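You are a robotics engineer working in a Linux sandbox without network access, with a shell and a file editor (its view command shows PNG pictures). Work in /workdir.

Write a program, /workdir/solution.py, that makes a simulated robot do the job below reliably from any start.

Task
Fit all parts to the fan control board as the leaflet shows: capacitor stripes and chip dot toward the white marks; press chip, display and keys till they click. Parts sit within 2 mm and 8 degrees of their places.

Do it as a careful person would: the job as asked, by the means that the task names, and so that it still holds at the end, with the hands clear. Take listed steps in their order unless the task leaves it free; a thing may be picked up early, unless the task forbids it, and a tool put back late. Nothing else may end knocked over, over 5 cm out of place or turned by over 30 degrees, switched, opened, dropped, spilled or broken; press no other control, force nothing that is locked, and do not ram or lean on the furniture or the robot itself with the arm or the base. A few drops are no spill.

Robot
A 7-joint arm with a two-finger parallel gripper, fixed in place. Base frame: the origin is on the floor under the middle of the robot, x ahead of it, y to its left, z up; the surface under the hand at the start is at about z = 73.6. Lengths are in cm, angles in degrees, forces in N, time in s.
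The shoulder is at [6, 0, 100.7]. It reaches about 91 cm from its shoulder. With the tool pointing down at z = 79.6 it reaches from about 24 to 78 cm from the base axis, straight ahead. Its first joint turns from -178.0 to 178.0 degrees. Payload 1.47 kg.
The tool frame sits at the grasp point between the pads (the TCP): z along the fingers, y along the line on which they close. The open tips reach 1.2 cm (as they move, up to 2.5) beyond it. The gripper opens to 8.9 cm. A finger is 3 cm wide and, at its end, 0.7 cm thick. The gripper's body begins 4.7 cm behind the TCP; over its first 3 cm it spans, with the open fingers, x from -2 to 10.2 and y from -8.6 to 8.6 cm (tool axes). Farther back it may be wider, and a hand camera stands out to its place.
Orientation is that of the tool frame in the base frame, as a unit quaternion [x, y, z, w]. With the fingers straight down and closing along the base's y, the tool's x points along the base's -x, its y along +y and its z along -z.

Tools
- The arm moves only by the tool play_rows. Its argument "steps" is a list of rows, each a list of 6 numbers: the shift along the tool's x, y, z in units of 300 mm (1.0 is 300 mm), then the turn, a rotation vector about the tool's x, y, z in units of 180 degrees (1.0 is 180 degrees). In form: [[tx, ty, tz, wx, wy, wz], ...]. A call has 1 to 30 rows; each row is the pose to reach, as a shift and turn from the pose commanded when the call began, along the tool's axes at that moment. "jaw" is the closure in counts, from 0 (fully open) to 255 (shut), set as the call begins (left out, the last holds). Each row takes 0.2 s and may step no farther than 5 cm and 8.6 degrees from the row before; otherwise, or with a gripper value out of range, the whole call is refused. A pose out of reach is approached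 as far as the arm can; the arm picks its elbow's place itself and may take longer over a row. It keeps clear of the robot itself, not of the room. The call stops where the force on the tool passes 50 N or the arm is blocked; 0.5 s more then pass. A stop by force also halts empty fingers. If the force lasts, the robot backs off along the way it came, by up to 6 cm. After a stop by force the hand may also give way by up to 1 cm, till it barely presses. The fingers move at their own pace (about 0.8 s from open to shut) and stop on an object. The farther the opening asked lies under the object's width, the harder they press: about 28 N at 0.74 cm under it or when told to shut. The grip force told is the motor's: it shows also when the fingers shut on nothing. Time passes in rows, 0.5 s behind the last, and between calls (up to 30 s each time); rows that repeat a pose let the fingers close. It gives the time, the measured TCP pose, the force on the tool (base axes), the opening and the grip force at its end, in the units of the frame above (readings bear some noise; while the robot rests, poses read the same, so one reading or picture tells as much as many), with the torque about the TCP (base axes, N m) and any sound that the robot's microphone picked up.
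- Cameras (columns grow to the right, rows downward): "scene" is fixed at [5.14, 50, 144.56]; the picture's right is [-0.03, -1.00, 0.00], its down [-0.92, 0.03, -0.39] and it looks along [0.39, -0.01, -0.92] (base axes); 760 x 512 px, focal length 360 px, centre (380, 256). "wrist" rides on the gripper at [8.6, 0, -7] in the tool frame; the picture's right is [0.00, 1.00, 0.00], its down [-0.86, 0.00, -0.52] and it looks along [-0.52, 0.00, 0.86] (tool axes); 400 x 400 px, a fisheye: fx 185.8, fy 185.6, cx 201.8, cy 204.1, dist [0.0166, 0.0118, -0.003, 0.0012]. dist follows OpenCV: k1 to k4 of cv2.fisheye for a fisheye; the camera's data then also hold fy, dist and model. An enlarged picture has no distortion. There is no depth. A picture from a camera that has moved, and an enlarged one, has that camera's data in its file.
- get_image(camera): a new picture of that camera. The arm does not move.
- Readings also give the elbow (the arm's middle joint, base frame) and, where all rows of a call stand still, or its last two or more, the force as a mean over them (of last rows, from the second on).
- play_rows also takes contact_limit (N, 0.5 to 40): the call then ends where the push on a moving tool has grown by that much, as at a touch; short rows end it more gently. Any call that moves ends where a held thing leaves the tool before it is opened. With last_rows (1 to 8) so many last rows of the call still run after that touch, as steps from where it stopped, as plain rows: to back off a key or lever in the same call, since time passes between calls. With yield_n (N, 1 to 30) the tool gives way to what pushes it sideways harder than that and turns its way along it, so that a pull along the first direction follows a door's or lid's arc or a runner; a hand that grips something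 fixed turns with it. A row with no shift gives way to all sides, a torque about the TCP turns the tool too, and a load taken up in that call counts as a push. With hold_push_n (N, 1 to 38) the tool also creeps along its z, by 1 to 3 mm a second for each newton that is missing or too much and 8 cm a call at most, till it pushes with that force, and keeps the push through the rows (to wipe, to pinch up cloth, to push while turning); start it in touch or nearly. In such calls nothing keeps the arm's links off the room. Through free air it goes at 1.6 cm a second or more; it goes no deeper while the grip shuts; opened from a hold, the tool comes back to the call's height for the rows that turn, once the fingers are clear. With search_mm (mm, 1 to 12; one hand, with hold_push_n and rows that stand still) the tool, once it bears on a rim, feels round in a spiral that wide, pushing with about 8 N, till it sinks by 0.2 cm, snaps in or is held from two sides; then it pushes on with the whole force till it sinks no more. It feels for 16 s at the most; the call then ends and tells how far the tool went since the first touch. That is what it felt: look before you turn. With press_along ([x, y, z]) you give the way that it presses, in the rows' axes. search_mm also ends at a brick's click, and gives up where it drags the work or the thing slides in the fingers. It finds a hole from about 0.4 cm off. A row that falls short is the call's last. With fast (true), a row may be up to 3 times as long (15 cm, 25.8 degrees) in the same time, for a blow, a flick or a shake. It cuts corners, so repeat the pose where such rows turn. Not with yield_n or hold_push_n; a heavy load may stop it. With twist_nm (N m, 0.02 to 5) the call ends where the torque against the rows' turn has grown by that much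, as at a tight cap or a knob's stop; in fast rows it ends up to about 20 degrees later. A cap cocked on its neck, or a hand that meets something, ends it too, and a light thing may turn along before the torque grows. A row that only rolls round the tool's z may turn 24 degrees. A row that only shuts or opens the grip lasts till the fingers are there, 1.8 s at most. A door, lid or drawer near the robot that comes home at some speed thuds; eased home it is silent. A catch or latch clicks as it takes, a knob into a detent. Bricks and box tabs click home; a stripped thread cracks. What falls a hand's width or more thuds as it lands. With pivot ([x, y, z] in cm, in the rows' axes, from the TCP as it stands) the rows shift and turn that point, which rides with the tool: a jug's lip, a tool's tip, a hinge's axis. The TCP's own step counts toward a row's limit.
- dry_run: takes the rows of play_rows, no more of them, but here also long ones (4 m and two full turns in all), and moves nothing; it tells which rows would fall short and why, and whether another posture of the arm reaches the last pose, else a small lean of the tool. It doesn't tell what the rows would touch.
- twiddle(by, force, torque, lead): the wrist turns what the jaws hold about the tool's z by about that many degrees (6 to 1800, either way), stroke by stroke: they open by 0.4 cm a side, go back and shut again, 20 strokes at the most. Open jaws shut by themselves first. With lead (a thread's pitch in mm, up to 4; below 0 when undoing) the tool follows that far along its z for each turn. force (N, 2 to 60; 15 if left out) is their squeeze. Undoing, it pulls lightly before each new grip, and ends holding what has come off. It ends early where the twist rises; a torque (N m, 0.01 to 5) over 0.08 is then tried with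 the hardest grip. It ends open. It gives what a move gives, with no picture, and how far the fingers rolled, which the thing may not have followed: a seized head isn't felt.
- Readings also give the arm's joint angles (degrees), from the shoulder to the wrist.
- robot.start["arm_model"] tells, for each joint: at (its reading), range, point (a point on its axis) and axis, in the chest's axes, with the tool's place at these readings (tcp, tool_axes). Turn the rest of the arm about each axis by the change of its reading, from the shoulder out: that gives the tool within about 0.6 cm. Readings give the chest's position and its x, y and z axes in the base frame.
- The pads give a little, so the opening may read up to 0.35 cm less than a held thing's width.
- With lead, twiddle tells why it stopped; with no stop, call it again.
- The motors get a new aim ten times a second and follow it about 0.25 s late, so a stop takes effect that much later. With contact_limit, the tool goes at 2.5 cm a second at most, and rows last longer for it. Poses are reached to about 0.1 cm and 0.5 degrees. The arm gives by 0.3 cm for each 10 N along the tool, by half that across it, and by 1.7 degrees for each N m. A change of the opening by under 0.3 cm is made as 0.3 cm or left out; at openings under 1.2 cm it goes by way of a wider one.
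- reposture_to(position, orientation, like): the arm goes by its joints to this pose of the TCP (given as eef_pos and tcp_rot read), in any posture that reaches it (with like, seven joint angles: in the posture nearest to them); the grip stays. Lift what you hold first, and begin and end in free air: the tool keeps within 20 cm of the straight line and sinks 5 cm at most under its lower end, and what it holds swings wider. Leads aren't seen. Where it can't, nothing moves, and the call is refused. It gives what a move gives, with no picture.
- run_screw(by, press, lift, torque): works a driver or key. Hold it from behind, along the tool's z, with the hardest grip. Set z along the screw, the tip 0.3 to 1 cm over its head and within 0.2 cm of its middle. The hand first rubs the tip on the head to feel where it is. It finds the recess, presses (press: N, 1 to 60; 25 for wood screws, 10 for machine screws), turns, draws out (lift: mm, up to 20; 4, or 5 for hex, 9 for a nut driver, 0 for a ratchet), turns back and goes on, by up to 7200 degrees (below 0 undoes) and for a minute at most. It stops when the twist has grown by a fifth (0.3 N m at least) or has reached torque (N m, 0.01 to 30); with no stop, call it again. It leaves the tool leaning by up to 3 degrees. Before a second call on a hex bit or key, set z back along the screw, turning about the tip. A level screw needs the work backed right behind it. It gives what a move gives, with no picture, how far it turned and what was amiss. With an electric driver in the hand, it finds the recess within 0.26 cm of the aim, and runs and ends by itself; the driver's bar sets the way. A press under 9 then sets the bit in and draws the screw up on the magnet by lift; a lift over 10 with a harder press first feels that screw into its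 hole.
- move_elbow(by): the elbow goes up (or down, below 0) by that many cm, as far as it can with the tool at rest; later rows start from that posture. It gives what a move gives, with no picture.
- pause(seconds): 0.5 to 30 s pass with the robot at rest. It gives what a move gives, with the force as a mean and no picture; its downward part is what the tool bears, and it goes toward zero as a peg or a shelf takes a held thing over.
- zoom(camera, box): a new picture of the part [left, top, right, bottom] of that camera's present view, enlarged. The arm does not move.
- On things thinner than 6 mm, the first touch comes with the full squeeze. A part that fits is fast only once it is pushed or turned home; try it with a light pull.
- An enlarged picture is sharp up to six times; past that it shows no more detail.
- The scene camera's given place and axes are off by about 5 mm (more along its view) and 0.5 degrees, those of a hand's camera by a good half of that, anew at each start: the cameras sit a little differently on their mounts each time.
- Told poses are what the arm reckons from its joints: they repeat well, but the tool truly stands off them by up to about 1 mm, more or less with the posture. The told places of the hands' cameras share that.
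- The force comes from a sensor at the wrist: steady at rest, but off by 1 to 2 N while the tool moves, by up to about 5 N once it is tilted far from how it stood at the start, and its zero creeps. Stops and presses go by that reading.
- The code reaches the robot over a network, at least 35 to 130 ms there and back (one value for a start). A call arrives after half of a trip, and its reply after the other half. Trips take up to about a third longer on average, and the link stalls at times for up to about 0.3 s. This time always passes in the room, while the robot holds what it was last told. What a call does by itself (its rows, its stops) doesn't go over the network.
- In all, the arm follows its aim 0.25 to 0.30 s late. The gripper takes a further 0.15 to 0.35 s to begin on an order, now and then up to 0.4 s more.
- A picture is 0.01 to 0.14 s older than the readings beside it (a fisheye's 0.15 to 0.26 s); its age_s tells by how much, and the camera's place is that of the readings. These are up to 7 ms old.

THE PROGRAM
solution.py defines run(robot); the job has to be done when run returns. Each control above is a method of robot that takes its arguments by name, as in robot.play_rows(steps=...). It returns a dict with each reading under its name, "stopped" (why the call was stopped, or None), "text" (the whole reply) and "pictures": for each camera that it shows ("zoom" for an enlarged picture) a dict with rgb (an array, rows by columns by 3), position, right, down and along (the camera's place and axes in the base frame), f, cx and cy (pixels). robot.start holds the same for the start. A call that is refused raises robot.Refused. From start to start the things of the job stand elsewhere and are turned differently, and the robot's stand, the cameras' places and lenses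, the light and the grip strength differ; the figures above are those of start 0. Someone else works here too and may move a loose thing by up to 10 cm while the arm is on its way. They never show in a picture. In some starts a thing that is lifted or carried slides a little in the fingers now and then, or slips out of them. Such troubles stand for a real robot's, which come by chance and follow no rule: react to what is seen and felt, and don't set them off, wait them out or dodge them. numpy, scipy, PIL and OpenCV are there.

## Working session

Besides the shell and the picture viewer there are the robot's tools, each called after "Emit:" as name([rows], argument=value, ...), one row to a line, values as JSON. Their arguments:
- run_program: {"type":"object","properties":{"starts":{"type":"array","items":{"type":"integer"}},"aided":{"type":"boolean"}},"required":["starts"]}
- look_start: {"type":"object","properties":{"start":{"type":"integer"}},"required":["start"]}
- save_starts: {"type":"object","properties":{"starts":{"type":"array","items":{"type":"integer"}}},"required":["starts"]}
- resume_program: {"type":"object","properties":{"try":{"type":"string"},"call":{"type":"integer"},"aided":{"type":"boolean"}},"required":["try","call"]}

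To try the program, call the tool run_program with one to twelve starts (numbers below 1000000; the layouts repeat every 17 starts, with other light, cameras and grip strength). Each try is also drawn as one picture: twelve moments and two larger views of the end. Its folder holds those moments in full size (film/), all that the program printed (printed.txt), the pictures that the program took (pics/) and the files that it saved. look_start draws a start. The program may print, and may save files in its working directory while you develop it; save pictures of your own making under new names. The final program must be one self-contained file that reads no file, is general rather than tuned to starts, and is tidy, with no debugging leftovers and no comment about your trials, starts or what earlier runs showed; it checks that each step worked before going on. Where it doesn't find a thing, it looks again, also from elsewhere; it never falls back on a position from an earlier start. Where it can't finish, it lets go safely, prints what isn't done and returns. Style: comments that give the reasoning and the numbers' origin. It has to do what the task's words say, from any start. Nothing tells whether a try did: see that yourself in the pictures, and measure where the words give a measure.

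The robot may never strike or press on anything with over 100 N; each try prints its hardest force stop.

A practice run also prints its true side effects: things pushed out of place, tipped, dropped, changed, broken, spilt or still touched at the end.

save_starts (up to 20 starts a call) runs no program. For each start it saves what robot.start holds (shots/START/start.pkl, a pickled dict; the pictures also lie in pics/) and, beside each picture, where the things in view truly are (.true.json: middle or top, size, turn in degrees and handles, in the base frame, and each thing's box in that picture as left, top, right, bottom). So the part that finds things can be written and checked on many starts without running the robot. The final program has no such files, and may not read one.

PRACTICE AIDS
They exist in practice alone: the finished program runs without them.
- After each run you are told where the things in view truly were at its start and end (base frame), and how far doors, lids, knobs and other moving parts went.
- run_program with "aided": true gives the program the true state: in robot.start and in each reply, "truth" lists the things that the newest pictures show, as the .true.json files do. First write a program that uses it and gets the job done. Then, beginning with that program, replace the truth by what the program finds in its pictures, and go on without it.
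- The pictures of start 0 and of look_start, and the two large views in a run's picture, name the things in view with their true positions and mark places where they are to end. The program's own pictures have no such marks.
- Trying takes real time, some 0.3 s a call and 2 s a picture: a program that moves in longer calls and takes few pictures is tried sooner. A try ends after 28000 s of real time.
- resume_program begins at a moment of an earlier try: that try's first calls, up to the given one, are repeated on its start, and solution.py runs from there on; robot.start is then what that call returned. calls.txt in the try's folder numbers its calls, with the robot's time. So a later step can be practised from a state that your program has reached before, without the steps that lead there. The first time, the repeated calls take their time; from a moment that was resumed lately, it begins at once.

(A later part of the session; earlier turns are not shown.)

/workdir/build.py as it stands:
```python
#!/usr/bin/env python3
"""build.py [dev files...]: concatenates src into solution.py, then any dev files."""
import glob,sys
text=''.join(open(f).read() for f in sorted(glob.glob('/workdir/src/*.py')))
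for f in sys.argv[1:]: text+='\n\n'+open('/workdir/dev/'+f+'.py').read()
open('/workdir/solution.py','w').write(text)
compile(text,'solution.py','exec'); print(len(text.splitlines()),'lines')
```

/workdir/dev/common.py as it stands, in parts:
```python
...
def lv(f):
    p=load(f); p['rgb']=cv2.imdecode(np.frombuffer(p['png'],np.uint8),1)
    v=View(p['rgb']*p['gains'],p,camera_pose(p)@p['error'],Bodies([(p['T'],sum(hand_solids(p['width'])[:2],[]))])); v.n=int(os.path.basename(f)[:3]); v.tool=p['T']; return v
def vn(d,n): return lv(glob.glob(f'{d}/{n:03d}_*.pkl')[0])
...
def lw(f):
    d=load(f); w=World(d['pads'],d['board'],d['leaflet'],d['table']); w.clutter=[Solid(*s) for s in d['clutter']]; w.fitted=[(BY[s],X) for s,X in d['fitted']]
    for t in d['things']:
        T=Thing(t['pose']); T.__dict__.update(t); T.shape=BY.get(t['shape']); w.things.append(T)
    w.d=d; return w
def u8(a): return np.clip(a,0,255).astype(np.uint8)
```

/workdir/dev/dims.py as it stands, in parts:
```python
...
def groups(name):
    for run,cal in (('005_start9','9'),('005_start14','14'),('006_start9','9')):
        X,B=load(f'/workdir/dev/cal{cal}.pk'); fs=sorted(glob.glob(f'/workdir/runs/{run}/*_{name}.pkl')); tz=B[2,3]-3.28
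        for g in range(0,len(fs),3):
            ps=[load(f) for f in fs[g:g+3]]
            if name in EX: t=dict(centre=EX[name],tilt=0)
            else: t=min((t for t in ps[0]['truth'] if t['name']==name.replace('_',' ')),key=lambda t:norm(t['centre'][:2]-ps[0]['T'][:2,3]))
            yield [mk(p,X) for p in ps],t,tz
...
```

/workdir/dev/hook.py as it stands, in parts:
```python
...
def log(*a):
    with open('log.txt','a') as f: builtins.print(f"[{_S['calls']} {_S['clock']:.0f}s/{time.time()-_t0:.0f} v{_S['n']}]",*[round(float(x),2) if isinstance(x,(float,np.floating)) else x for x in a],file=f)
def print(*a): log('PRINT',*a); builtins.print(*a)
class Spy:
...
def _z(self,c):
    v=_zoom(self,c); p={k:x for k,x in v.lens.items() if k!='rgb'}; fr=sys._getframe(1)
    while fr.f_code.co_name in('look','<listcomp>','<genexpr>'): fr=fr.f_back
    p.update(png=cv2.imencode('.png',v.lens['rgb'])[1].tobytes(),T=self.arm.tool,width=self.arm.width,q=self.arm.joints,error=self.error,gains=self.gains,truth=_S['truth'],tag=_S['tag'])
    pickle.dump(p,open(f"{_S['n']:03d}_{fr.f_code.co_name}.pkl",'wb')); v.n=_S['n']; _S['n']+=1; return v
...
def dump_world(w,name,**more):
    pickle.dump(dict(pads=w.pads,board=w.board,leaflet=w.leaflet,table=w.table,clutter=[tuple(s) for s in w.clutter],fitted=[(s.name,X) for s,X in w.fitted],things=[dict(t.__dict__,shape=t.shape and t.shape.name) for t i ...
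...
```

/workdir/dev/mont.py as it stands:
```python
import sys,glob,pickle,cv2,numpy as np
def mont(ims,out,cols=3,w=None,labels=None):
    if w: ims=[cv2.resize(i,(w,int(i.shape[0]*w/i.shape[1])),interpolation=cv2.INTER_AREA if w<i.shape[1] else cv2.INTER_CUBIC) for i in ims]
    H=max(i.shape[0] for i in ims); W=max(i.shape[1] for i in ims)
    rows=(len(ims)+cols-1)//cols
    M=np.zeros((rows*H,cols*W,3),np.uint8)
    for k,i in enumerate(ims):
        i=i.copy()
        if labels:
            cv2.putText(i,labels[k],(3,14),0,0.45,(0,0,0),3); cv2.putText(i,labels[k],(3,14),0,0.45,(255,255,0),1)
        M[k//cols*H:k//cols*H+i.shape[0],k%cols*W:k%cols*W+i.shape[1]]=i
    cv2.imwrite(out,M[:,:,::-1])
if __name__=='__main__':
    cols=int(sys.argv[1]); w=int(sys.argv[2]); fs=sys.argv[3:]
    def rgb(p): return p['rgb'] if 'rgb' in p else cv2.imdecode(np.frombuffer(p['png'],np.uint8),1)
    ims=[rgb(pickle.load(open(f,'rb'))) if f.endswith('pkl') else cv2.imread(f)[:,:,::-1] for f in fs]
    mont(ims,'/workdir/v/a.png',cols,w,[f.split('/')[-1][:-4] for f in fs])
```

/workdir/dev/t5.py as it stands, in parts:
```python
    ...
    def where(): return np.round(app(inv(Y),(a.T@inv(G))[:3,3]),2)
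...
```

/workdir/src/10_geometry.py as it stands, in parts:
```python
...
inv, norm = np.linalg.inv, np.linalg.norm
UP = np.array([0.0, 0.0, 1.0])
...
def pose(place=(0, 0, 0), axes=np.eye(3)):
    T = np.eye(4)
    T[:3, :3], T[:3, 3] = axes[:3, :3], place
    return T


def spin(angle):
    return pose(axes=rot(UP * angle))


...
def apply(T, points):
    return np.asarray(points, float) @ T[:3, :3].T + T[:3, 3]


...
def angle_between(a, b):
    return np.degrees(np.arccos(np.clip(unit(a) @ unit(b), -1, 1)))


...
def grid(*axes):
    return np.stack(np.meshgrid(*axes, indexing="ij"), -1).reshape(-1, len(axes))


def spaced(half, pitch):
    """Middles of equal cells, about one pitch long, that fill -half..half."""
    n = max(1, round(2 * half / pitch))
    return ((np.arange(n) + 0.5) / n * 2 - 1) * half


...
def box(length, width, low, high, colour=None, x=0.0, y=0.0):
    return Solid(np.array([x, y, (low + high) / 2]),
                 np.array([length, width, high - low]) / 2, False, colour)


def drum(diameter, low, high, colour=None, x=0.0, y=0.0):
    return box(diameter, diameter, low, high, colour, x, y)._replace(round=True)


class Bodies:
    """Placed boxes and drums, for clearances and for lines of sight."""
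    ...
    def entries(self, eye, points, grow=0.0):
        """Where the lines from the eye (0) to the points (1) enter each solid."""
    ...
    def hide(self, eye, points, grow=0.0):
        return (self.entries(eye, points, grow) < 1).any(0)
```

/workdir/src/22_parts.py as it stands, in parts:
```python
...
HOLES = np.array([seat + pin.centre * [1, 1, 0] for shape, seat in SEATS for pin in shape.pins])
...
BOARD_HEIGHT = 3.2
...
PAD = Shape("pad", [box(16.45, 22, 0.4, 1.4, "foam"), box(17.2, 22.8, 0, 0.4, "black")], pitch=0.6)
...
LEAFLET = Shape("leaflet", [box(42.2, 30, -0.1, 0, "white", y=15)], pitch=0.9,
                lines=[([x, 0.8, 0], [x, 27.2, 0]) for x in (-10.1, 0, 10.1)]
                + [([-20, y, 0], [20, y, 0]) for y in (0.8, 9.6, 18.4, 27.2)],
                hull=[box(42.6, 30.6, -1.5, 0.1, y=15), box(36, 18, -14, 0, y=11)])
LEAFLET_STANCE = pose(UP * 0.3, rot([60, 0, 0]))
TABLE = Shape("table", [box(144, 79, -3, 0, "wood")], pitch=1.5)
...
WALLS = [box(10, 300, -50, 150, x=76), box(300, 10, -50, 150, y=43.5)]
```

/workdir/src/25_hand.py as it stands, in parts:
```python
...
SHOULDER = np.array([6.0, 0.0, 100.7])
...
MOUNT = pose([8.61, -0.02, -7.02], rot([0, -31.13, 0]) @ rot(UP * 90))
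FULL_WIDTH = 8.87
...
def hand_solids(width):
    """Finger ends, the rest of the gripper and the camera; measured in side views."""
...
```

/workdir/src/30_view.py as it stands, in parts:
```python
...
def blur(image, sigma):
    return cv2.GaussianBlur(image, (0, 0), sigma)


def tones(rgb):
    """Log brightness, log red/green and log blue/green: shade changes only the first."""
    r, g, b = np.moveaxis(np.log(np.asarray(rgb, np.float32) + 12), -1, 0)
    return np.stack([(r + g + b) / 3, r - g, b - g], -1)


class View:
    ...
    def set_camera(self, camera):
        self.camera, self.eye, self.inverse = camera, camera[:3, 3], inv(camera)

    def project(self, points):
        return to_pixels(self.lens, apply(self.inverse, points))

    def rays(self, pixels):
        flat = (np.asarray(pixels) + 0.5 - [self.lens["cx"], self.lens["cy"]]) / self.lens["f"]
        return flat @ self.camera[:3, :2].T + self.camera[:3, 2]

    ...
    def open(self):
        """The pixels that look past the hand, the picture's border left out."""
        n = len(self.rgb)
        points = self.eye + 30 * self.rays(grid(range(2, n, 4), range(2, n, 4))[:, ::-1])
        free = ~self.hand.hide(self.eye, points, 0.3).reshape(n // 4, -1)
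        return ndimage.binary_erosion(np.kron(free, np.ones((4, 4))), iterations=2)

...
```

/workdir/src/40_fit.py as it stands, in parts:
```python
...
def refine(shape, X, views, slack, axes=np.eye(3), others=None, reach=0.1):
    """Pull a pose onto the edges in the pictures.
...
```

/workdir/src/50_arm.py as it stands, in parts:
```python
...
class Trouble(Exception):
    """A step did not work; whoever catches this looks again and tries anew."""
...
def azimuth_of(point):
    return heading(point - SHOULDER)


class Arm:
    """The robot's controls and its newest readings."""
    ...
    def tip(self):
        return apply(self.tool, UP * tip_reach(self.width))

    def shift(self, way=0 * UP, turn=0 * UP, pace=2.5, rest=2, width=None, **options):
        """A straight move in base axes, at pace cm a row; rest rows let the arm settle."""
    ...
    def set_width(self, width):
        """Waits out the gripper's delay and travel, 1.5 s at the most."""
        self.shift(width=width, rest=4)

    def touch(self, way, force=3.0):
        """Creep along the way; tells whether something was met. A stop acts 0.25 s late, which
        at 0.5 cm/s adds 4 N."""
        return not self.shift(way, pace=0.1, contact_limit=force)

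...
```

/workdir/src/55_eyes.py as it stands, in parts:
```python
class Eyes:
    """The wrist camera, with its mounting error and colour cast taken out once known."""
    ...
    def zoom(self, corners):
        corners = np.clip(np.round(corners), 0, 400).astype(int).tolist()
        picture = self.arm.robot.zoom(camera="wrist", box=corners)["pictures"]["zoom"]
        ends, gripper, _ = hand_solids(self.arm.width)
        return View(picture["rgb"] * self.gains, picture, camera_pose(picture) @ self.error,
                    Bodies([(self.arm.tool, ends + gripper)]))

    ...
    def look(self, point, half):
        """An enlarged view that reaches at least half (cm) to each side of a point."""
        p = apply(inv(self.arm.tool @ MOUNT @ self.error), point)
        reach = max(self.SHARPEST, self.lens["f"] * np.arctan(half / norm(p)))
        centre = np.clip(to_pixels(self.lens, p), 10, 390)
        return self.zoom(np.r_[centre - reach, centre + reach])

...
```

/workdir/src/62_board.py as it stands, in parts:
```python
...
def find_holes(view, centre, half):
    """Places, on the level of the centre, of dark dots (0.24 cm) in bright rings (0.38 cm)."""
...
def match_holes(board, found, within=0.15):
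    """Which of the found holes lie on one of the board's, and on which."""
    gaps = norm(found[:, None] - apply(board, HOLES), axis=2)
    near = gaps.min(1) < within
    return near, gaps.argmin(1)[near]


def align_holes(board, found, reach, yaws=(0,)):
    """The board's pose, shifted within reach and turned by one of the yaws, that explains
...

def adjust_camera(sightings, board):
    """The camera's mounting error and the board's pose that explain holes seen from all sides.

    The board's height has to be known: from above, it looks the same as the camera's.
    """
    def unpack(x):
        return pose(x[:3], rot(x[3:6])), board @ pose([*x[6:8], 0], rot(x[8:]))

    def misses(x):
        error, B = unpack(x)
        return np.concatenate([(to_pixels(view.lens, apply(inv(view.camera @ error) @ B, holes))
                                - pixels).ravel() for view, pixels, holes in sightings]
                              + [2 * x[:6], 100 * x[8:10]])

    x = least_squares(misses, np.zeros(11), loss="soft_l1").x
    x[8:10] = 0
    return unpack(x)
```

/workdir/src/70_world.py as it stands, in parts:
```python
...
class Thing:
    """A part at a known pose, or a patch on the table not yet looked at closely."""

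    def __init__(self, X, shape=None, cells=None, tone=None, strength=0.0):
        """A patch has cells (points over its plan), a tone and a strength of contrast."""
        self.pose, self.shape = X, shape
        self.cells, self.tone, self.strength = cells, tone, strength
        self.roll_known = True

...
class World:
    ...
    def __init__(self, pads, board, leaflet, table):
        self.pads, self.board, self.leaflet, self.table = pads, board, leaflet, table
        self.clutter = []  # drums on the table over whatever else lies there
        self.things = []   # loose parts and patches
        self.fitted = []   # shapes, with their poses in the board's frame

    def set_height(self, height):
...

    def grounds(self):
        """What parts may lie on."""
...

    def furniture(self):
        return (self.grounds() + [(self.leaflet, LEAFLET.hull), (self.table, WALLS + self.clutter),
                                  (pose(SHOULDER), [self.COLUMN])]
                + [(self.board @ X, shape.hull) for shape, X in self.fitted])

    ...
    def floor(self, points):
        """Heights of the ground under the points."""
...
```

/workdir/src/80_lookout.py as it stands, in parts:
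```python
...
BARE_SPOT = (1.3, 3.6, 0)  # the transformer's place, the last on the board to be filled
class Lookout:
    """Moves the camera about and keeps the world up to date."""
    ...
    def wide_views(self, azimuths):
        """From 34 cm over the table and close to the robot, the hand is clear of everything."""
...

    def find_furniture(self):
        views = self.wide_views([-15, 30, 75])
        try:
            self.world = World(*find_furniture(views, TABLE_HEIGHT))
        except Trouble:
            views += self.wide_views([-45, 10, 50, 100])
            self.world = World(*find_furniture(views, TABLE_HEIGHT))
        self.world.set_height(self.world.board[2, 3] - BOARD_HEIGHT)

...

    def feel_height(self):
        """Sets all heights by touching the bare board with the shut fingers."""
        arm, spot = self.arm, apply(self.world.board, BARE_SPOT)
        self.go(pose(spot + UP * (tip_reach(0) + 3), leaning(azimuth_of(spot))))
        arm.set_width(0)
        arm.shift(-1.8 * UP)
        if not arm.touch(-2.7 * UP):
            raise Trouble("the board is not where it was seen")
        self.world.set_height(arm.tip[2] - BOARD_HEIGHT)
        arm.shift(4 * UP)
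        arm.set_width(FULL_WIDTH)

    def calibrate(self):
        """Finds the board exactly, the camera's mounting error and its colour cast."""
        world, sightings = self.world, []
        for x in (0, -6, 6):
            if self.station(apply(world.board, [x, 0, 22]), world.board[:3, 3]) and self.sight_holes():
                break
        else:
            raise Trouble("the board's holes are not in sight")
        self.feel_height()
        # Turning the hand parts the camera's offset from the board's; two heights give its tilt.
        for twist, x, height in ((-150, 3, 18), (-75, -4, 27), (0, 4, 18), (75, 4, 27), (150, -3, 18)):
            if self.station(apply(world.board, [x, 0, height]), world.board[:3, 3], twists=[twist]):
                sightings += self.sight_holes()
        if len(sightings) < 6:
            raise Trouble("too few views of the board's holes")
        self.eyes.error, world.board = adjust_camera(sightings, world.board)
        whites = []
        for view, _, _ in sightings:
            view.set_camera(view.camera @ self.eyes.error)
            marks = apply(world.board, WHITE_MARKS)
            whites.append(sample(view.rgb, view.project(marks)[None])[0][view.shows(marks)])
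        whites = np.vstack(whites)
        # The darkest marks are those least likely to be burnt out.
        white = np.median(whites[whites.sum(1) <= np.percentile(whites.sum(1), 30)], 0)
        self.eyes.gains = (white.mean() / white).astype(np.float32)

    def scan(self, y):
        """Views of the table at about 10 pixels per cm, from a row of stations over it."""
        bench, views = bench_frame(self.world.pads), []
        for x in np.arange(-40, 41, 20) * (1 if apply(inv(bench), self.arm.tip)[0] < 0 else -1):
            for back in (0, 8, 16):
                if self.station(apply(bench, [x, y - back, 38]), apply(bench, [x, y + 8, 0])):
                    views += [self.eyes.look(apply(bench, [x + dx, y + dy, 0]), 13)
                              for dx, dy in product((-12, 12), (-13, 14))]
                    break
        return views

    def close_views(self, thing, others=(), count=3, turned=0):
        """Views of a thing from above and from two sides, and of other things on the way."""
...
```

View /workdir/v/a.png

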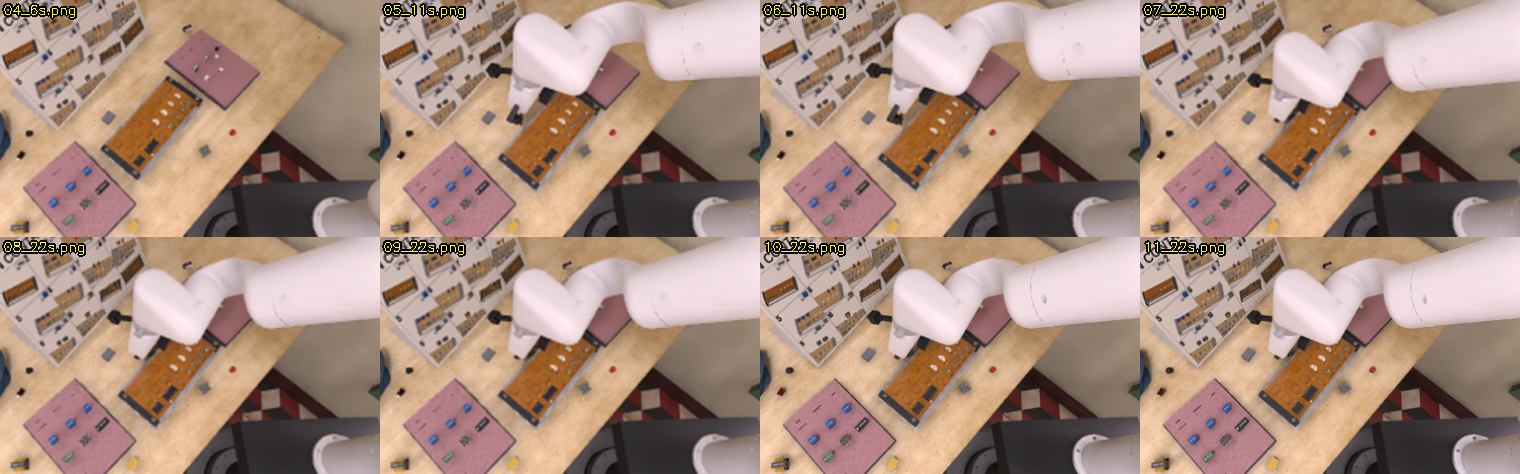

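```bash
cd /workdir && cat > src/64_patches.py <<'E'


# ---------------------------------------------------------------------------
# Finding what lies about: patches that differ from the ground in every view of them
# ---------------------------------------------------------------------------

CELL = 0.2
# Differences in tone that count as one unit of contrast. Brightness counts least: shadows.
CONTRAST = np.float32([0.45, 0.14, 0.2])


def disc(diameter):
    n = max(1, round(diameter)) | 1
    return cv2.getStructuringElement(cv2.MORPH_ELLIPSE, (n, n))


def ground_labels(view, world, screens):
    """For every second pixel: 1 for the table, 2 for foam, 3 for the board, 0 for all else."""
    n = len(view.rgb) // 2
    ways = 200 * view.rays(grid(range(n), range(n))[:, ::-1] * 2 + 0.5)
    share = np.minimum(screens.entries(view.eye, view.eye + ways).min(0), 1)
    heights = (view.eye[2] + share * ways[:, 2] - world.table[2, 3]).reshape(n, n)
    labels = np.zeros((n, n), np.uint8)
    for label, height in enumerate((0, PAD.height, BOARD_HEIGHT), 1):
        level = (np.abs(heights - height) < 0.01) & view.open[::2, ::2]
        labels[cv2.erode(level.astype(np.uint8), disc(3)) > 0] = label
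    return labels


def contrast_image(view, labels):
    """How much each pixel differs from the median of its ground within some 4 cm."""
    small = cv2.resize(view.rgb, labels.shape, interpolation=cv2.INTER_AREA)
    # Black and white in equal shares drop out of a median.
    filler = (np.indices(labels.shape).sum(0) % 2 * 255)[..., None]
    ground = np.full_like(small, np.nan)
    for label in np.unique(labels[labels > 0]):
        mine = labels == label
        mixed = np.where(mine[..., None], np.clip(small, 0, 255), filler).astype(np.uint8)
        ground[mine] = cv2.medianBlur(mixed, 51)[mine]
    ground = cv2.resize(ground, view.rgb.shape[:2], interpolation=cv2.INTER_NEAREST)
    return norm((tones(blur(view.rgb, 0.8)) - tones(ground)) / CONTRAST, axis=2)


def plan_samples(views, images, points):
    """What each image shows at the points; not a number where it shows nothing."""
    return np.array([cv2.remap(image, np.clip(view.project(points), -9, 999).astype(np.float32),
                               None, cv2.INTER_NEAREST, borderValue=[np.nan] * 3)
                     for view, image in zip(views, images)])


def table_plan(world, cell):
    half = TABLE.half - 1.0
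    xs, ys = spaced(half[0], cell), spaced(half[1], cell)
    return apply(world.table, grid(xs, ys, [0])).reshape(len(xs), len(ys), 3)


def find_clutter(views, world):
    """Drums over big things that are bluer than wood, such as a cloth, taken to be heaps."""
    screens, plan, images = Bodies(world.furniture(clutter=False)), table_plan(world, 0.5), []
    for view in views:
        table = np.kron(ground_labels(view, world, screens) == 1, np.ones((2, 2), bool))
        images.append(np.where(table, tones(blur(view.rgb, 1.5)) @ np.float32([-0.15, -1, 1]), np.nan))
    blue = np.fmin.reduce(plan_samples(views, images, plan + 0.5 * UP))
    mask = (blue > np.nanmedian(blue) + 0.6).astype(np.uint8)
    mask = cv2.morphologyEx(ndimage.binary_fill_holes(mask).astype(np.uint8), cv2.MORPH_OPEN, disc(9))
    depth = 0.5 * ndimage.distance_transform_edt(mask)
    drums, cells = [], apply(inv(world.table), plan)
    for inset, height in ((0.0, 2.5), (1.5, 5.5), (3.5, 8.5)):
        bare = depth > inset + 0.6
        while bare.any():
            # The biggest drum inside the heap that covers the deepest bare cell.
            gaps = norm(cells - cells.reshape(-1, 3)[(depth * bare).argmax()], axis=2)
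            k = (depth * (gaps < depth - inset - 0.3)).argmax()
            centre, radius = cells.reshape(-1, 3)[k], depth.flat[k] - inset
            drums.append(drum(2 * radius, 0, height, None, *centre[:2]))
            bare &= norm(cells - centre, axis=2) > radius + 0.5
    return drums


def find_patches(views, world):
    screens, plan = Bodies(world.furniture()), table_plan(world, CELL)
    plan[..., 2] = world.floor(plan).reshape(plan.shape[:2])
    images = [np.dstack([contrast_image(view, ground_labels(view, world, screens)), tones(view.rgb)])
              for view in views]
    # Every part fills its plan at this height, also one that stands on its pins.
    samples = plan_samples(views, images, plan + 0.55 * UP)
    contrast = np.nan_to_num(np.fmin.reduce(samples[..., 0]))
    # Closing bridges print and fins; opening drops slits, grain and rims.
    contrast = cv2.morphologyEx(contrast, cv2.MORPH_CLOSE, disc(3))
    contrast = cv2.morphologyEx(contrast, cv2.MORPH_OPEN, np.ones((3, 3)))
    labels, count = ndimage.label(
        contrast > np.maximum(0.9, 0.35 * cv2.dilate(contrast, disc(1.6 / CELL))))
    patches = []
    for label in range(1, count + 1):
        mine = labels == label
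        if 0.6 < mine.sum() * CELL ** 2 < 30:
            seen = samples[:, mine]
            tone = np.median(seen[np.isfinite(seen[..., 0])][:, 1:], 0)
            cells = plan[mine]
            patches.append(Thing(pose(cells.mean(0)), None, cells, tone, contrast[mine].mean()))
    return patches
E
python3 - <<'E'
s=open('/workdir/src/70_world.py').read()
s=s.replace('''    def furniture(self):
        return (self.grounds() + [(self.leaflet, LEAFLET.hull), (self.table, WALLS + self.clutter),
                                  (pose(SHOULDER), [self.COLUMN])]''','''    def furniture(self, clutter=True):
        return (self.grounds() + [(self.leaflet, LEAFLET.hull), (pose(SHOULDER), [self.COLUMN]),
                                  (self.table, WALLS + self.clutter * clutter)]''')
open('/workdir/src/70_world.py','w').write(s)
s=open('/workdir/src/50_arm.py').read()
s=s.replace('''        """Waits out the gripper's delay and travel, 1.5 s at the most."""
        self.shift(width=width, rest=4)''','''        self.shift(width=width, rest=1)''')
open('/workdir/src/50_arm.py','w').write(s)
s=open('/workdir/src/62_board.py').read()
s=s.replace('''def adjust_camera(''','''def settle_board(board, found):
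    """The board's place and yaw by least squares; a few close holes barely move the yaw."""
    near, which = match_holes(board, found)
    holes = apply(board, HOLES[which])
    old, new = holes.mean(0), found[near].mean(0)
    a, b = holes - old, found[near] - new
    yaw = np.degrees(np.cross(a, b)[:, 2].sum() / ((a * a).sum() + 5))
    return pose(new) @ spin(yaw) @ pose(-old) @ board


def adjust_camera(''')
open('/workdir/src/62_board.py','w').write(s)
s=open('/workdir/src/80_lookout.py').read()
s=s.replace('''    def feel_height(self):''','''    def track_board(self, spot, held=(), reach=0.7):
        """Corrects the board's pose by the open holes that are in sight near a spot on it.

        Tells whether it still stands about where it stood.
        """
        world, arm = self.world, self.arm
        camera = arm.tool @ MOUNT
        holes = apply(world.board, HOLES)
        screens = Bodies([*world.furniture(), *held, (arm.tool, sum(hand_solids(arm.width)[:2], []))])
        ways = holes - camera[:3, 3]
        holes = holes[~screens.hide(camera[:3, 3], holes + 0.25 * UP, 0.2)
                      & (angle_between(ways, camera[:3, 2]) < 48) & (angle_between(ways, -UP) < 62)]
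        target = apply(world.board, [*spot[:2], 0])
        if len(holes) > 1:
            nearest = holes[norm(holes - target, axis=1).argmin()]
            holes = holes[norm(holes - nearest, axis=1) < 6]
            centre = (holes.min(0) + holes.max(0)) / 2
            half = norm(holes - centre, axis=1).max() + 1.2
            found = find_holes(self.eyes.look(centre, half), centre, half + 1)
            board, count = align_holes(world.board, found, reach, (0, -1.5, 1.5, -3, 3))
            if count >= max(2, 0.3 * len(holes), 0.7 * len(found)):
                world.board = settle_board(board, found)
                return True
        return False

    def feel_height(self):''')
s=s.replace('''        arm.set_width(0)
        arm.shift(-1.8 * UP)
        if not arm.touch(-2.7 * UP):
            raise Trouble("the board is not where it was seen")
        self.world.set_height(arm.tip[2] - BOARD_HEIGHT)
        arm.shift(4 * UP)
        arm.set_width(FULL_WIDTH)
''','''        if not self.track_board(BARE_SPOT, reach=1.3):
            raise Trouble("the board is not where it was seen")
        arm.set_width(0)
        arm.shift(-1.8 * UP)
        touched, height = arm.touch(-2.7 * UP), arm.tip[2]
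        arm.shift(5 * UP)
        arm.set_width(FULL_WIDTH)
        if not touched:
            raise Trouble("the fingers did not meet the board")
        self.world.set_height(height - BOARD_HEIGHT)
''')
open('/workdir/src/80_lookout.py','w').write(s)
E
cat > dev/q5.py <<'E'
from common import *
ims=[]
for d in sys.argv[1:]:
    w=lw(d+'/world.pk'); vs=[lv(f) for f in sorted(glob.glob(d+'/*_scan.pkl'))][:20]; t=time.time(); w.things=[]
    w.clutter=find_clutter(vs,w); t1=time.time(); P=find_patches(vs,w); t2=time.time()
    T=[t for t in w.d['truth'] if t['size'][0]<5]
    miss=[t['name'] for t in T if min(norm((p.cells-t['centre'])[:,:2],axis=1).min() for p in P)>.5]
    print(d,len(w.clutter),len(P),'miss',miss,round(t1-t,1),round(t2-t1,1),[round(float(p.strength),1) for p in sorted(P,key=lambda p:-p.strength)])
    plan=table_plan(w,.16)[130:860,:430]; plan[...,2]=w.floor(plan).reshape(plan.shape[:2])
    S=plan_samples(vs,[np.where(v.open[...,None],v.rgb,np.nan).astype(np.float32) for v in vs],plan+.55*UP)
    c=np.array([norm(plan-v.eye,axis=2) for v in vs])+1e3*np.isnan(S[...,0]); im=u8(np.nan_to_num(np.take_along_axis(S,c.argmin(0)[None,...,None],0)[0])).transpose(1,0,2)[::-1].copy()
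    o=apply(inv(w.table),plan[0,0])
    def px(p): q=(apply(inv(w.table),p)-o)/.16; return np.c_[q[...,0],429-q[...,1]].round().astype(np.int32)
    for s in w.clutter: cv2.circle(im,tuple(px(apply(w.table,s.centre))[0].tolist()),int(s.half[0]/.16),(255,255,0),1)
    for p in P:
        cv2.polylines(im,[cv2.convexHull(px(p.cells))],True,(0,255,0),1); cv2.putText(im,'%.1f'%p.strength,tuple((px(p.centre)[0]+[8,-8]).tolist()),0,.35,(0,0,0),1)
    ims.append(im)
mont(ims,'/workdir/v/a.png',2)
E
python3 dev/q5.py runs/013_start{4,7,9}
```

```text
Traceback (most recent call last):
  File "/workdir/dev/q5.py", line 5, in <module>
    w.clutter=find_clutter(vs,w); t1=time.time(); P=find_patches(vs,w); t2=time.time()
              ~~~~~~~~~~~~^^^^^^
  File "/workdir/src/64_patches.py", line 63, in find_clutter
    blue = np.fmin.reduce(plan_samples(views, images, plan + 0.5 * UP))
ValueError: zero-size array to reduction operation fmin which has no identity
```

View /workdir/v/a.png

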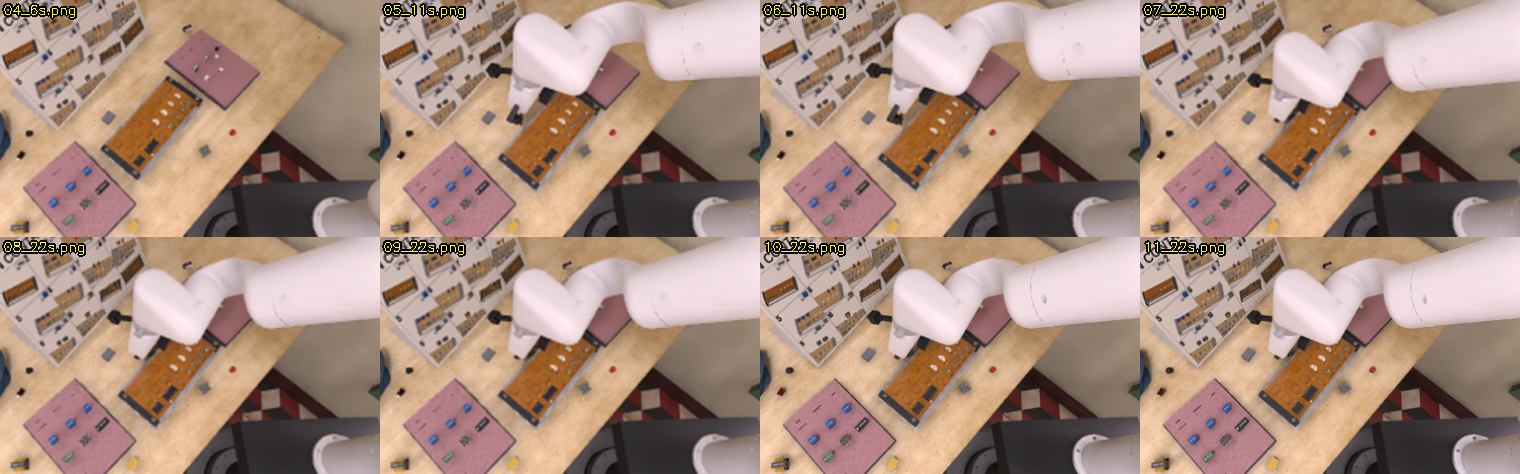

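```bash
cd /workdir && ls runs/013_start4 | sed -n 15,17p; for d in runs/013_start{4,7,9}; do for f in $d/*_z.pkl; do mv $f ${f%_z.pkl}_scan.pkl; done; done; sed -i "s/in('look',/in('z','look',/" dev/hook.py; python3 dev/q5.py runs/013_start{4,7,9}
```

```text
014_sight_holes.pkl
015_z.pkl
016_z.pkl
runs/013_start4 21 29 miss ['terminal strip', 'blue relay', 'blue relay', 'blue relay', 'copper choke', 'long chip'] 0.7 1.5 [3.9, 3.5, 3.4, 3.2, 2.2, 2.2, 2.1, 2.1, 2.0, 1.9, 1.6, 1.6, 1.5, 1.4, 1.4, 1.3, 1.2, 1.1, 1.1, 1.1, 1.1, 1.1, 1.1, 1.1, 1.0, 1.0, 1.0, 0.9, 0.9]
runs/013_start7 23 21 miss ['terminal strip', 'blue relay', 'blue relay', 'blue relay', 'small purple capacitor', 'small purple capacitor', 'tall brown capacitor', 'long chip'] 0.7 1.6 [2.9, 2.5, 2.4, 2.0, 1.8, 1.7, 1.6, 1.5, 1.5, 1.4, 1.3, 1.3, 1.3, 1.3, 1.2, 1.2, 1.2, 1.1, 1.1, 1.0, 0.9]
runs/013_start9 14 26 miss ['terminal strip', 'blue relay', 'blue relay', 'blue relay', 'small purple capacitor', 'small purple capacitor', 'tall brown capacitor', 'long chip'] 0.6 1.3 [3.3, 3.0, 2.7, 2.4, 2.2, 2.2, 2.0, 2.0, 1.9, 1.8, 1.8, 1.7, 1.7, 1.7, 1.6, 1.5, 1.3, 1.3, 1.1, 1.1, 1.1, 1.1, 1.0, 1.0, 1.0, 0.9]
```

```bash
cd /workdir && sed -i 's/w.things=\[\]$/w.things=[]; print([X[2,3]-w.table[2,3] for X in w.pads]); w.set_height(w.table[2,3])/' dev/q5.py && python3 dev/q5.py runs/013_start{4,7,9}
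```

```text
[np.float64(-0.02113112236308723), np.float64(-0.008827276975381437)]
runs/013_start4 21 35 miss ['copper choke'] 0.7 1.4 [3.9, 3.5, 3.4, 3.4, 3.3, 3.2, 2.7, 2.2, 2.2, 2.1, 2.1, 2.0, 1.9, 1.7, 1.7, 1.6, 1.6, 1.5, 1.4, 1.4, 1.3, 1.3, 1.2, 1.2, 1.1, 1.1, 1.1, 1.1, 1.1, 1.1, 1.0, 1.0, 1.0, 0.9, 0.9]
[np.float64(-0.02440026056484612), np.float64(-0.012488516350771306)]
runs/013_start7 23 34 miss [] 0.7 1.4 [2.9, 2.6, 2.6, 2.5, 2.4, 2.3, 2.1, 2.0, 1.8, 1.7, 1.6, 1.6, 1.5, 1.5, 1.5, 1.4, 1.4, 1.3, 1.3, 1.3, 1.3, 1.3, 1.2, 1.2, 1.2, 1.2, 1.2, 1.2, 1.1, 1.1, 1.1, 1.1, 1.0, 0.9]
[np.float64(0.015743613655274658), np.float64(-0.020730810393104093)]
runs/013_start9 14 39 miss [] 0.6 1.3 [3.3, 3.0, 2.7, 2.5, 2.4, 2.4, 2.4, 2.3, 2.2, 2.2, 2.0, 2.0, 1.9, 1.8, 1.8, 1.7, 1.7, 1.7, 1.6, 1.6, 1.5, 1.5, 1.4, 1.4, 1.4, 1.3, 1.3, 1.3, 1.2, 1.2, 1.1, 1.1, 1.1, 1.1, 1.0, 1.0, 1.0, 0.9, 0.9]
```

View /workdir/v/a.png

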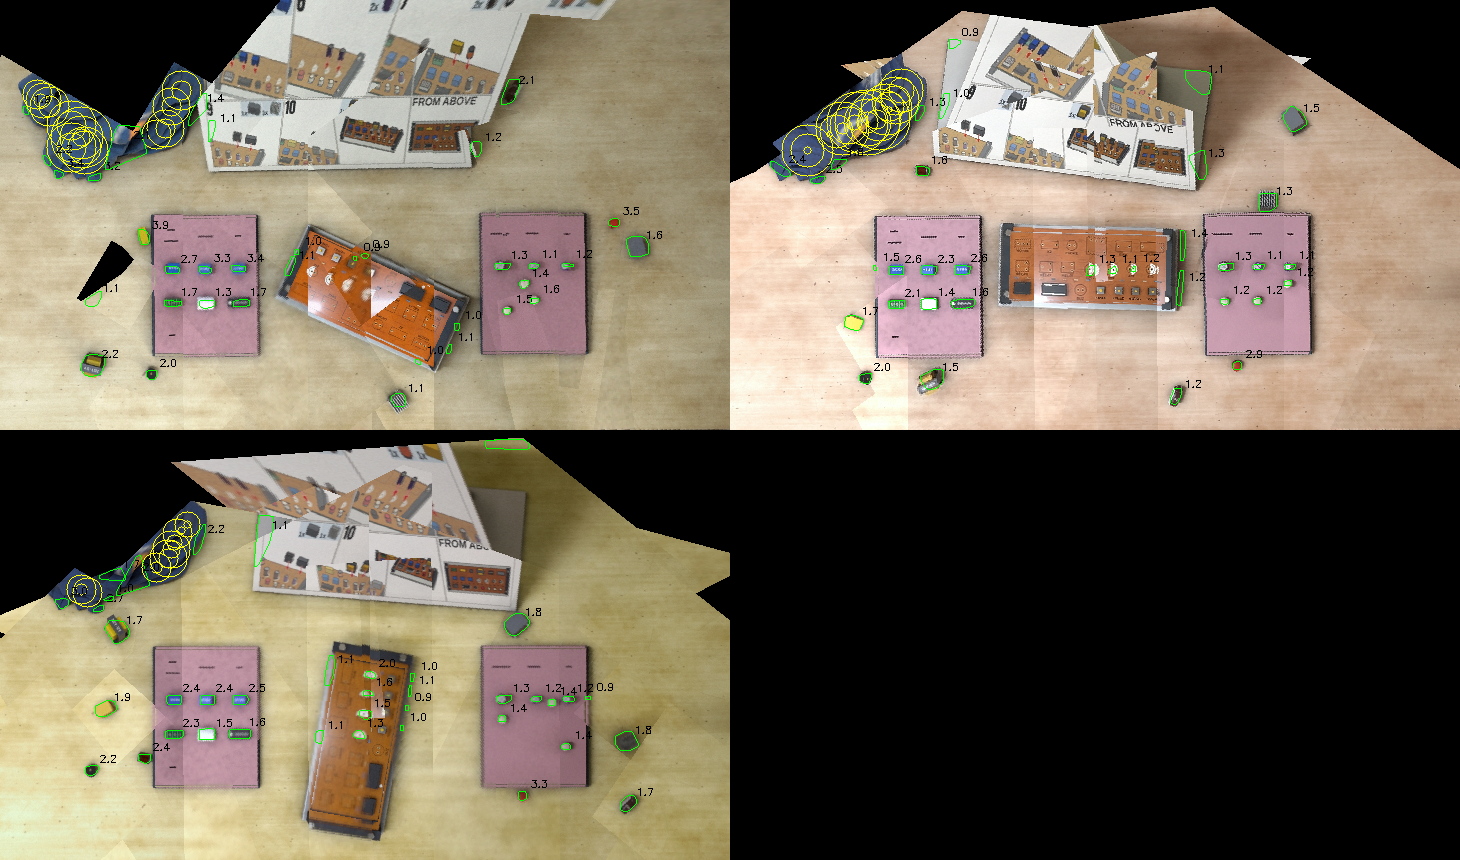

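```bash
cd /workdir && python3 - <<'E'
def sub(f,*pairs):
    s=open('/workdir/'+f).read()
    for a,b in zip(pairs[::2],pairs[1::2]):
        assert s.count(a)==1,(f,a,s.count(a)); s=s.replace(a,b)
    open('/workdir/'+f,'w').write(s)
open('/workdir/dev/ed.py','w').write('''def sub(f,*pairs):
    import glob
    f=glob.glob('/workdir/src/'+f+'*')[0] if f[0].isdigit() else '/workdir/'+f
    s=open(f).read()
    for a,b in zip(pairs[::2],pairs[1::2]):
        if '...>' in a:
            h,t=a.split('...>'); assert s.count(h)==1,(f,h,s.count(h)); i=s.index(h); j=s.index(t,i+len(h))+len(t) if t else len(s); s=s[:i]+b+s[j:]
        else:
            assert s.count(a)==1,(f,a,s.count(a)); s=s.replace(a,b)
    open(f,'w').write(s)
''')
sub('src/22_parts.py','''hull=[box(42.6, 30.6, -1.5, 0.1, y=15), box(36, 18, -14, 0, y=11)])
''','''hull=[box(42.6, 30.6, -1.0, 0.1, y=15)])
LEAFLET_STAND = [box(43, 20.5, 0, 0.4, y=10), box(30, 10, 0, 14, y=14)]
''')
sub('src/70_world.py','''                                  (self.table, WALLS''','''                                  (self.leaflet @ inv(LEAFLET_STANCE), LEAFLET_STAND),
                                  (self.table, WALLS''','''    def __init__(self, X, shape=None, cells=None, tone=None, strength=0.0):
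        """A patch has cells (points over its plan), a tone and a strength of contrast."""
        self.pose, self.shape = X, shape
        self.cells, self.tone, self.strength = cells, tone, strength''','''    def __init__(self, X, shape=None, cells=None, strength=0.0):
        """A patch has cells (points over its plan) and a strength of contrast."""
        self.pose, self.shape, self.cells, self.strength = X, shape, cells, strength''')
sub('src/80_lookout.py','''                    views += [self.eyes.look(apply(bench, [x + dx, y + dy, 0]), 13)
                              for dx, dy in product((-12, 12), (-13, 14))]''','''                    views += [self.eyes.zoom([u, v, u + 105, v + 105])
                              for u, v in product((52, 148, 244), (50, 146))]''','apply(bench, [x, y + 8, 0])','apply(bench, [x, y + 22, 0])')
sub('src/64_patches.py','''    mask = (blue > np.nanmedian(blue) + 0.6).astype(np.uint8)
    mask = cv2.morphologyEx(ndimage.binary_fill_holes(mask).astype(np.uint8), cv2.MORPH_OPEN, disc(9))
    depth = 0.5 * ndimage.distance_transform_edt(mask)
''','''    mask = ndimage.binary_fill_holes(ndimage.binary_closing(blue > np.nanmedian(blue) + 0.5))
    mask = ndimage.binary_propagation(ndimage.binary_erosion(mask, disc(13)),
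                                      mask=ndimage.binary_opening(mask, disc(5)))
    depth = 0.5 * ndimage.distance_transform_edt(mask)
''','def find_patches(views, world):\n','def find_patches(views, world, on_board):\n    """The patches, strongest first. The board\'s own marks and glare are among them if asked."""\n',
'''    images = [np.dstack([contrast_image(view, ground_labels(view, world, screens)), tones(view.rgb)])
              for view in views]''','''    labels = [ground_labels(view, world, screens) % (4 if on_board else 3) for view in views]
    images = [contrast_image(*both) for both in zip(views, labels)]''','np.fmin.reduce(samples[..., 0])','np.fmin.reduce(samples)',
'''            seen = samples[:, mine]
            tone = np.median(seen[np.isfinite(seen[..., 0])][:, 1:], 0)
            cells = plan[mine]
            patches.append(Thing(pose(cells.mean(0)), None, cells, tone, contrast[mine].mean()))
    return patches''','''            # Slivers are mostly rims of the furniture: every part is over 1 cm across.
            girth = min(1.0, ndimage.distance_transform_edt(mine).max() * CELL / 0.6)
            patches.append(Thing(pose(plan[mine].mean(0)), None, plan[mine],
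                                 np.nanmean(samples[:, mine]) * girth ** 2))
    return sorted(patches, key=lambda patch: -patch.strength)''','[0.45, 0.14, 0.2]','[0.45, 0.11, 0.18]','0.35 * cv2.dilate','0.3 * cv2.dilate','borderValue=[np.nan] * 3','borderValue=np.nan')
sub('dev/q5.py','[:20]','[:30]','P=find_patches(vs,w)','P=find_patches(vs,w,False)','print([X[2,3]-w.table[2,3] for X in w.pads]); ','wide=[lv(f) for f in sorted(glob.glob(d+"/*_wide_views.pkl"))[-3:]]; [v.set_camera(v.camera@inv(v.lens["error"])@vs[0].lens["error"]) for v in wide]; ','find_clutter(vs,w)','find_clutter(wide,w)')
E
python3 dev/q5.py runs/013_start{4,7,9}; python3 - <<'E'
import sys; sys.path.insert(0,'/workdir/dev')
from common import *
for n in range(3,15):
    v=vn('/workdir/runs/013_start4',n); p=v.lens; r=v.rays([[0,200],[400,200],[200,0],[200,400],[200,200]]); print(n,p['f'],p['cx'],p['cy'],angle_between(r[0],r[1]).round(),angle_between(r[2],r[3]).round(),angle_between(r[4],v.camera[:3,2]).round(),v.eye[2]-77.3)
E
```

```text
runs/013_start4 58 27 miss ['copper choke'] 0.3 2.5 [7.0, 6.6, 6.2, 6.0, 5.1, 5.1, 4.1, 3.8, 3.0, 2.9, 2.6, 2.6, 2.3, 2.3, 2.2, 2.0, 1.9, 1.9, 1.9, 1.6, 1.5, 1.5, 1.2, 1.2, 0.9, 0.7, 0.4]
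runs/013_start7 57 29 miss [] 0.2 2.4 [5.3, 4.7, 4.6, 4.5, 4.5, 3.7, 3.5, 3.0, 2.7, 2.6, 2.4, 2.3, 2.3, 2.1, 1.9, 1.9, 1.9, 1.9, 1.9, 1.9, 1.8, 1.8, 1.7, 1.7, 1.6, 1.5, 1.5, 0.9, 0.8]
runs/013_start9 41 27 miss [] 0.2 2.1 [6.2, 4.6, 4.2, 4.0, 3.9, 3.7, 3.7, 3.5, 3.5, 3.4, 2.9, 2.8, 2.4, 2.3, 2.3, 2.2, 2.1, 2.1, 2.1, 2.0, 2.0, 1.9, 1.8, 1.7, 1.3, 1.2, 0.7]
3 660.2 126.8 425.1 32.0 30.0 20.0 22.35000000000001
4 334.0 267.2 601.7 41.0 30.0 51.0 22.33
5 382.1 144.2 746.1 33.0 21.0 55.0 17.97
6 496.1 216.9 432.1 40.0 37.0 25.0 17.97
7 622.4 139.3 620.1 30.0 25.0 34.0 27.03
8 616.6 495.7 582.4 27.0 26.0 38.0 27.040000000000006
9 635.0 74.2 250.2 34.0 34.0 12.0 18.010000000000005
10 345.0 228.7 519.6 46.0 37.0 43.0 18.019999999999996
11 779.2 469.0 489.1 25.0 25.0 27.0 27.090000000000003
12 600.5 153.3 634.0 30.0 25.0 36.0 27.08
13 333.1 280.6 516.1 46.0 38.0 44.0 18.049999999999997
14 524.5 -37.4 362.2 35.0 36.0 29.0 18.049999999999997
```

```bash
cd /workdir && cat > dev/t10.py <<'E'
def run(robot):
    robot=Spy(robot)
    try:
        arm=Arm(robot); eyes=Eyes(arm); L=Lookout(arm,eyes)
        for _ in range(3):
            try:
                L.find_furniture(); w=L.world; L.calibrate(); break
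            except Trouble as e: log('trouble',e)
        T={}
        z0=Eyes.zoom
        def z(self,c):
            v=z0(self,c)
            for t in _S['truth']: T[t['name'],tuple(np.round(t['centre']))]=t
            return v
        Eyes.zoom=z
        wide=L.wide_views(azimuth_of(w.board[:3,3])+np.array([-30,5,40])); w.clutter=find_clutter(wide,w)
        views=L.scan(0)
        sl=[1,1,.01,.01,.01,3]
        w.pads=[refine(PAD,X,views,sl,reach=.4) for X in w.pads]; w.leaflet=refine(LEAFLET,w.leaflet,views,sl,reach=.6); w.set_height(w.table[2,3])
        w.things=find_patches(views,w,False); log('patches',len(w.things))
        todo=w.things[:25]; groups={}
        dump_world(w,'world',truth=list(T.values()),groups=groups)
        while todo:
            t=min(todo,key=lambda t:norm(t.centre-arm.tip)); near=[o for o in todo if o is not t and norm(o.centre-t.centre)<6]
            vs=L.close_views(t,near)
            for o,v in vs.items():
                if o is t or len(v)==3: todo.remove(o); groups[w.things.index(o)]=[x.n for x in v]
            log(t.centre,len(near),[len(v) for v in vs.values()],[int(angle_between(v.eye-t.centre,UP)) for v in vs[t]])
        dump_world(w,'world',truth=list(T.values()),groups=groups)
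    except Exception: log(traceback.format_exc())
E
sed -i 's/    def find_furniture(self):/    def find_furniture(self):/' src/80_lookout.py; python3 - <<'E'
import sys; sys.path.insert(0,'/workdir/dev')
from ed import sub
sub('80','        self.eyes.error, world.board = adjust_camera(sightings, world.board)\n','        error, world.board = adjust_camera(sightings, world.board)\n        self.eyes.error = self.eyes.error @ error\n','view.camera @ self.eyes.error)','view.camera @ error)','self.eyes.gains = (white.mean() / white).astype(np.float32)','self.eyes.gains *= white.mean() / white')
sub('dev/hook.py','gains=self.gains,','gains=self.gains.copy(),')
E
python3 build.py hook t10
```

```text
1480 lines
```

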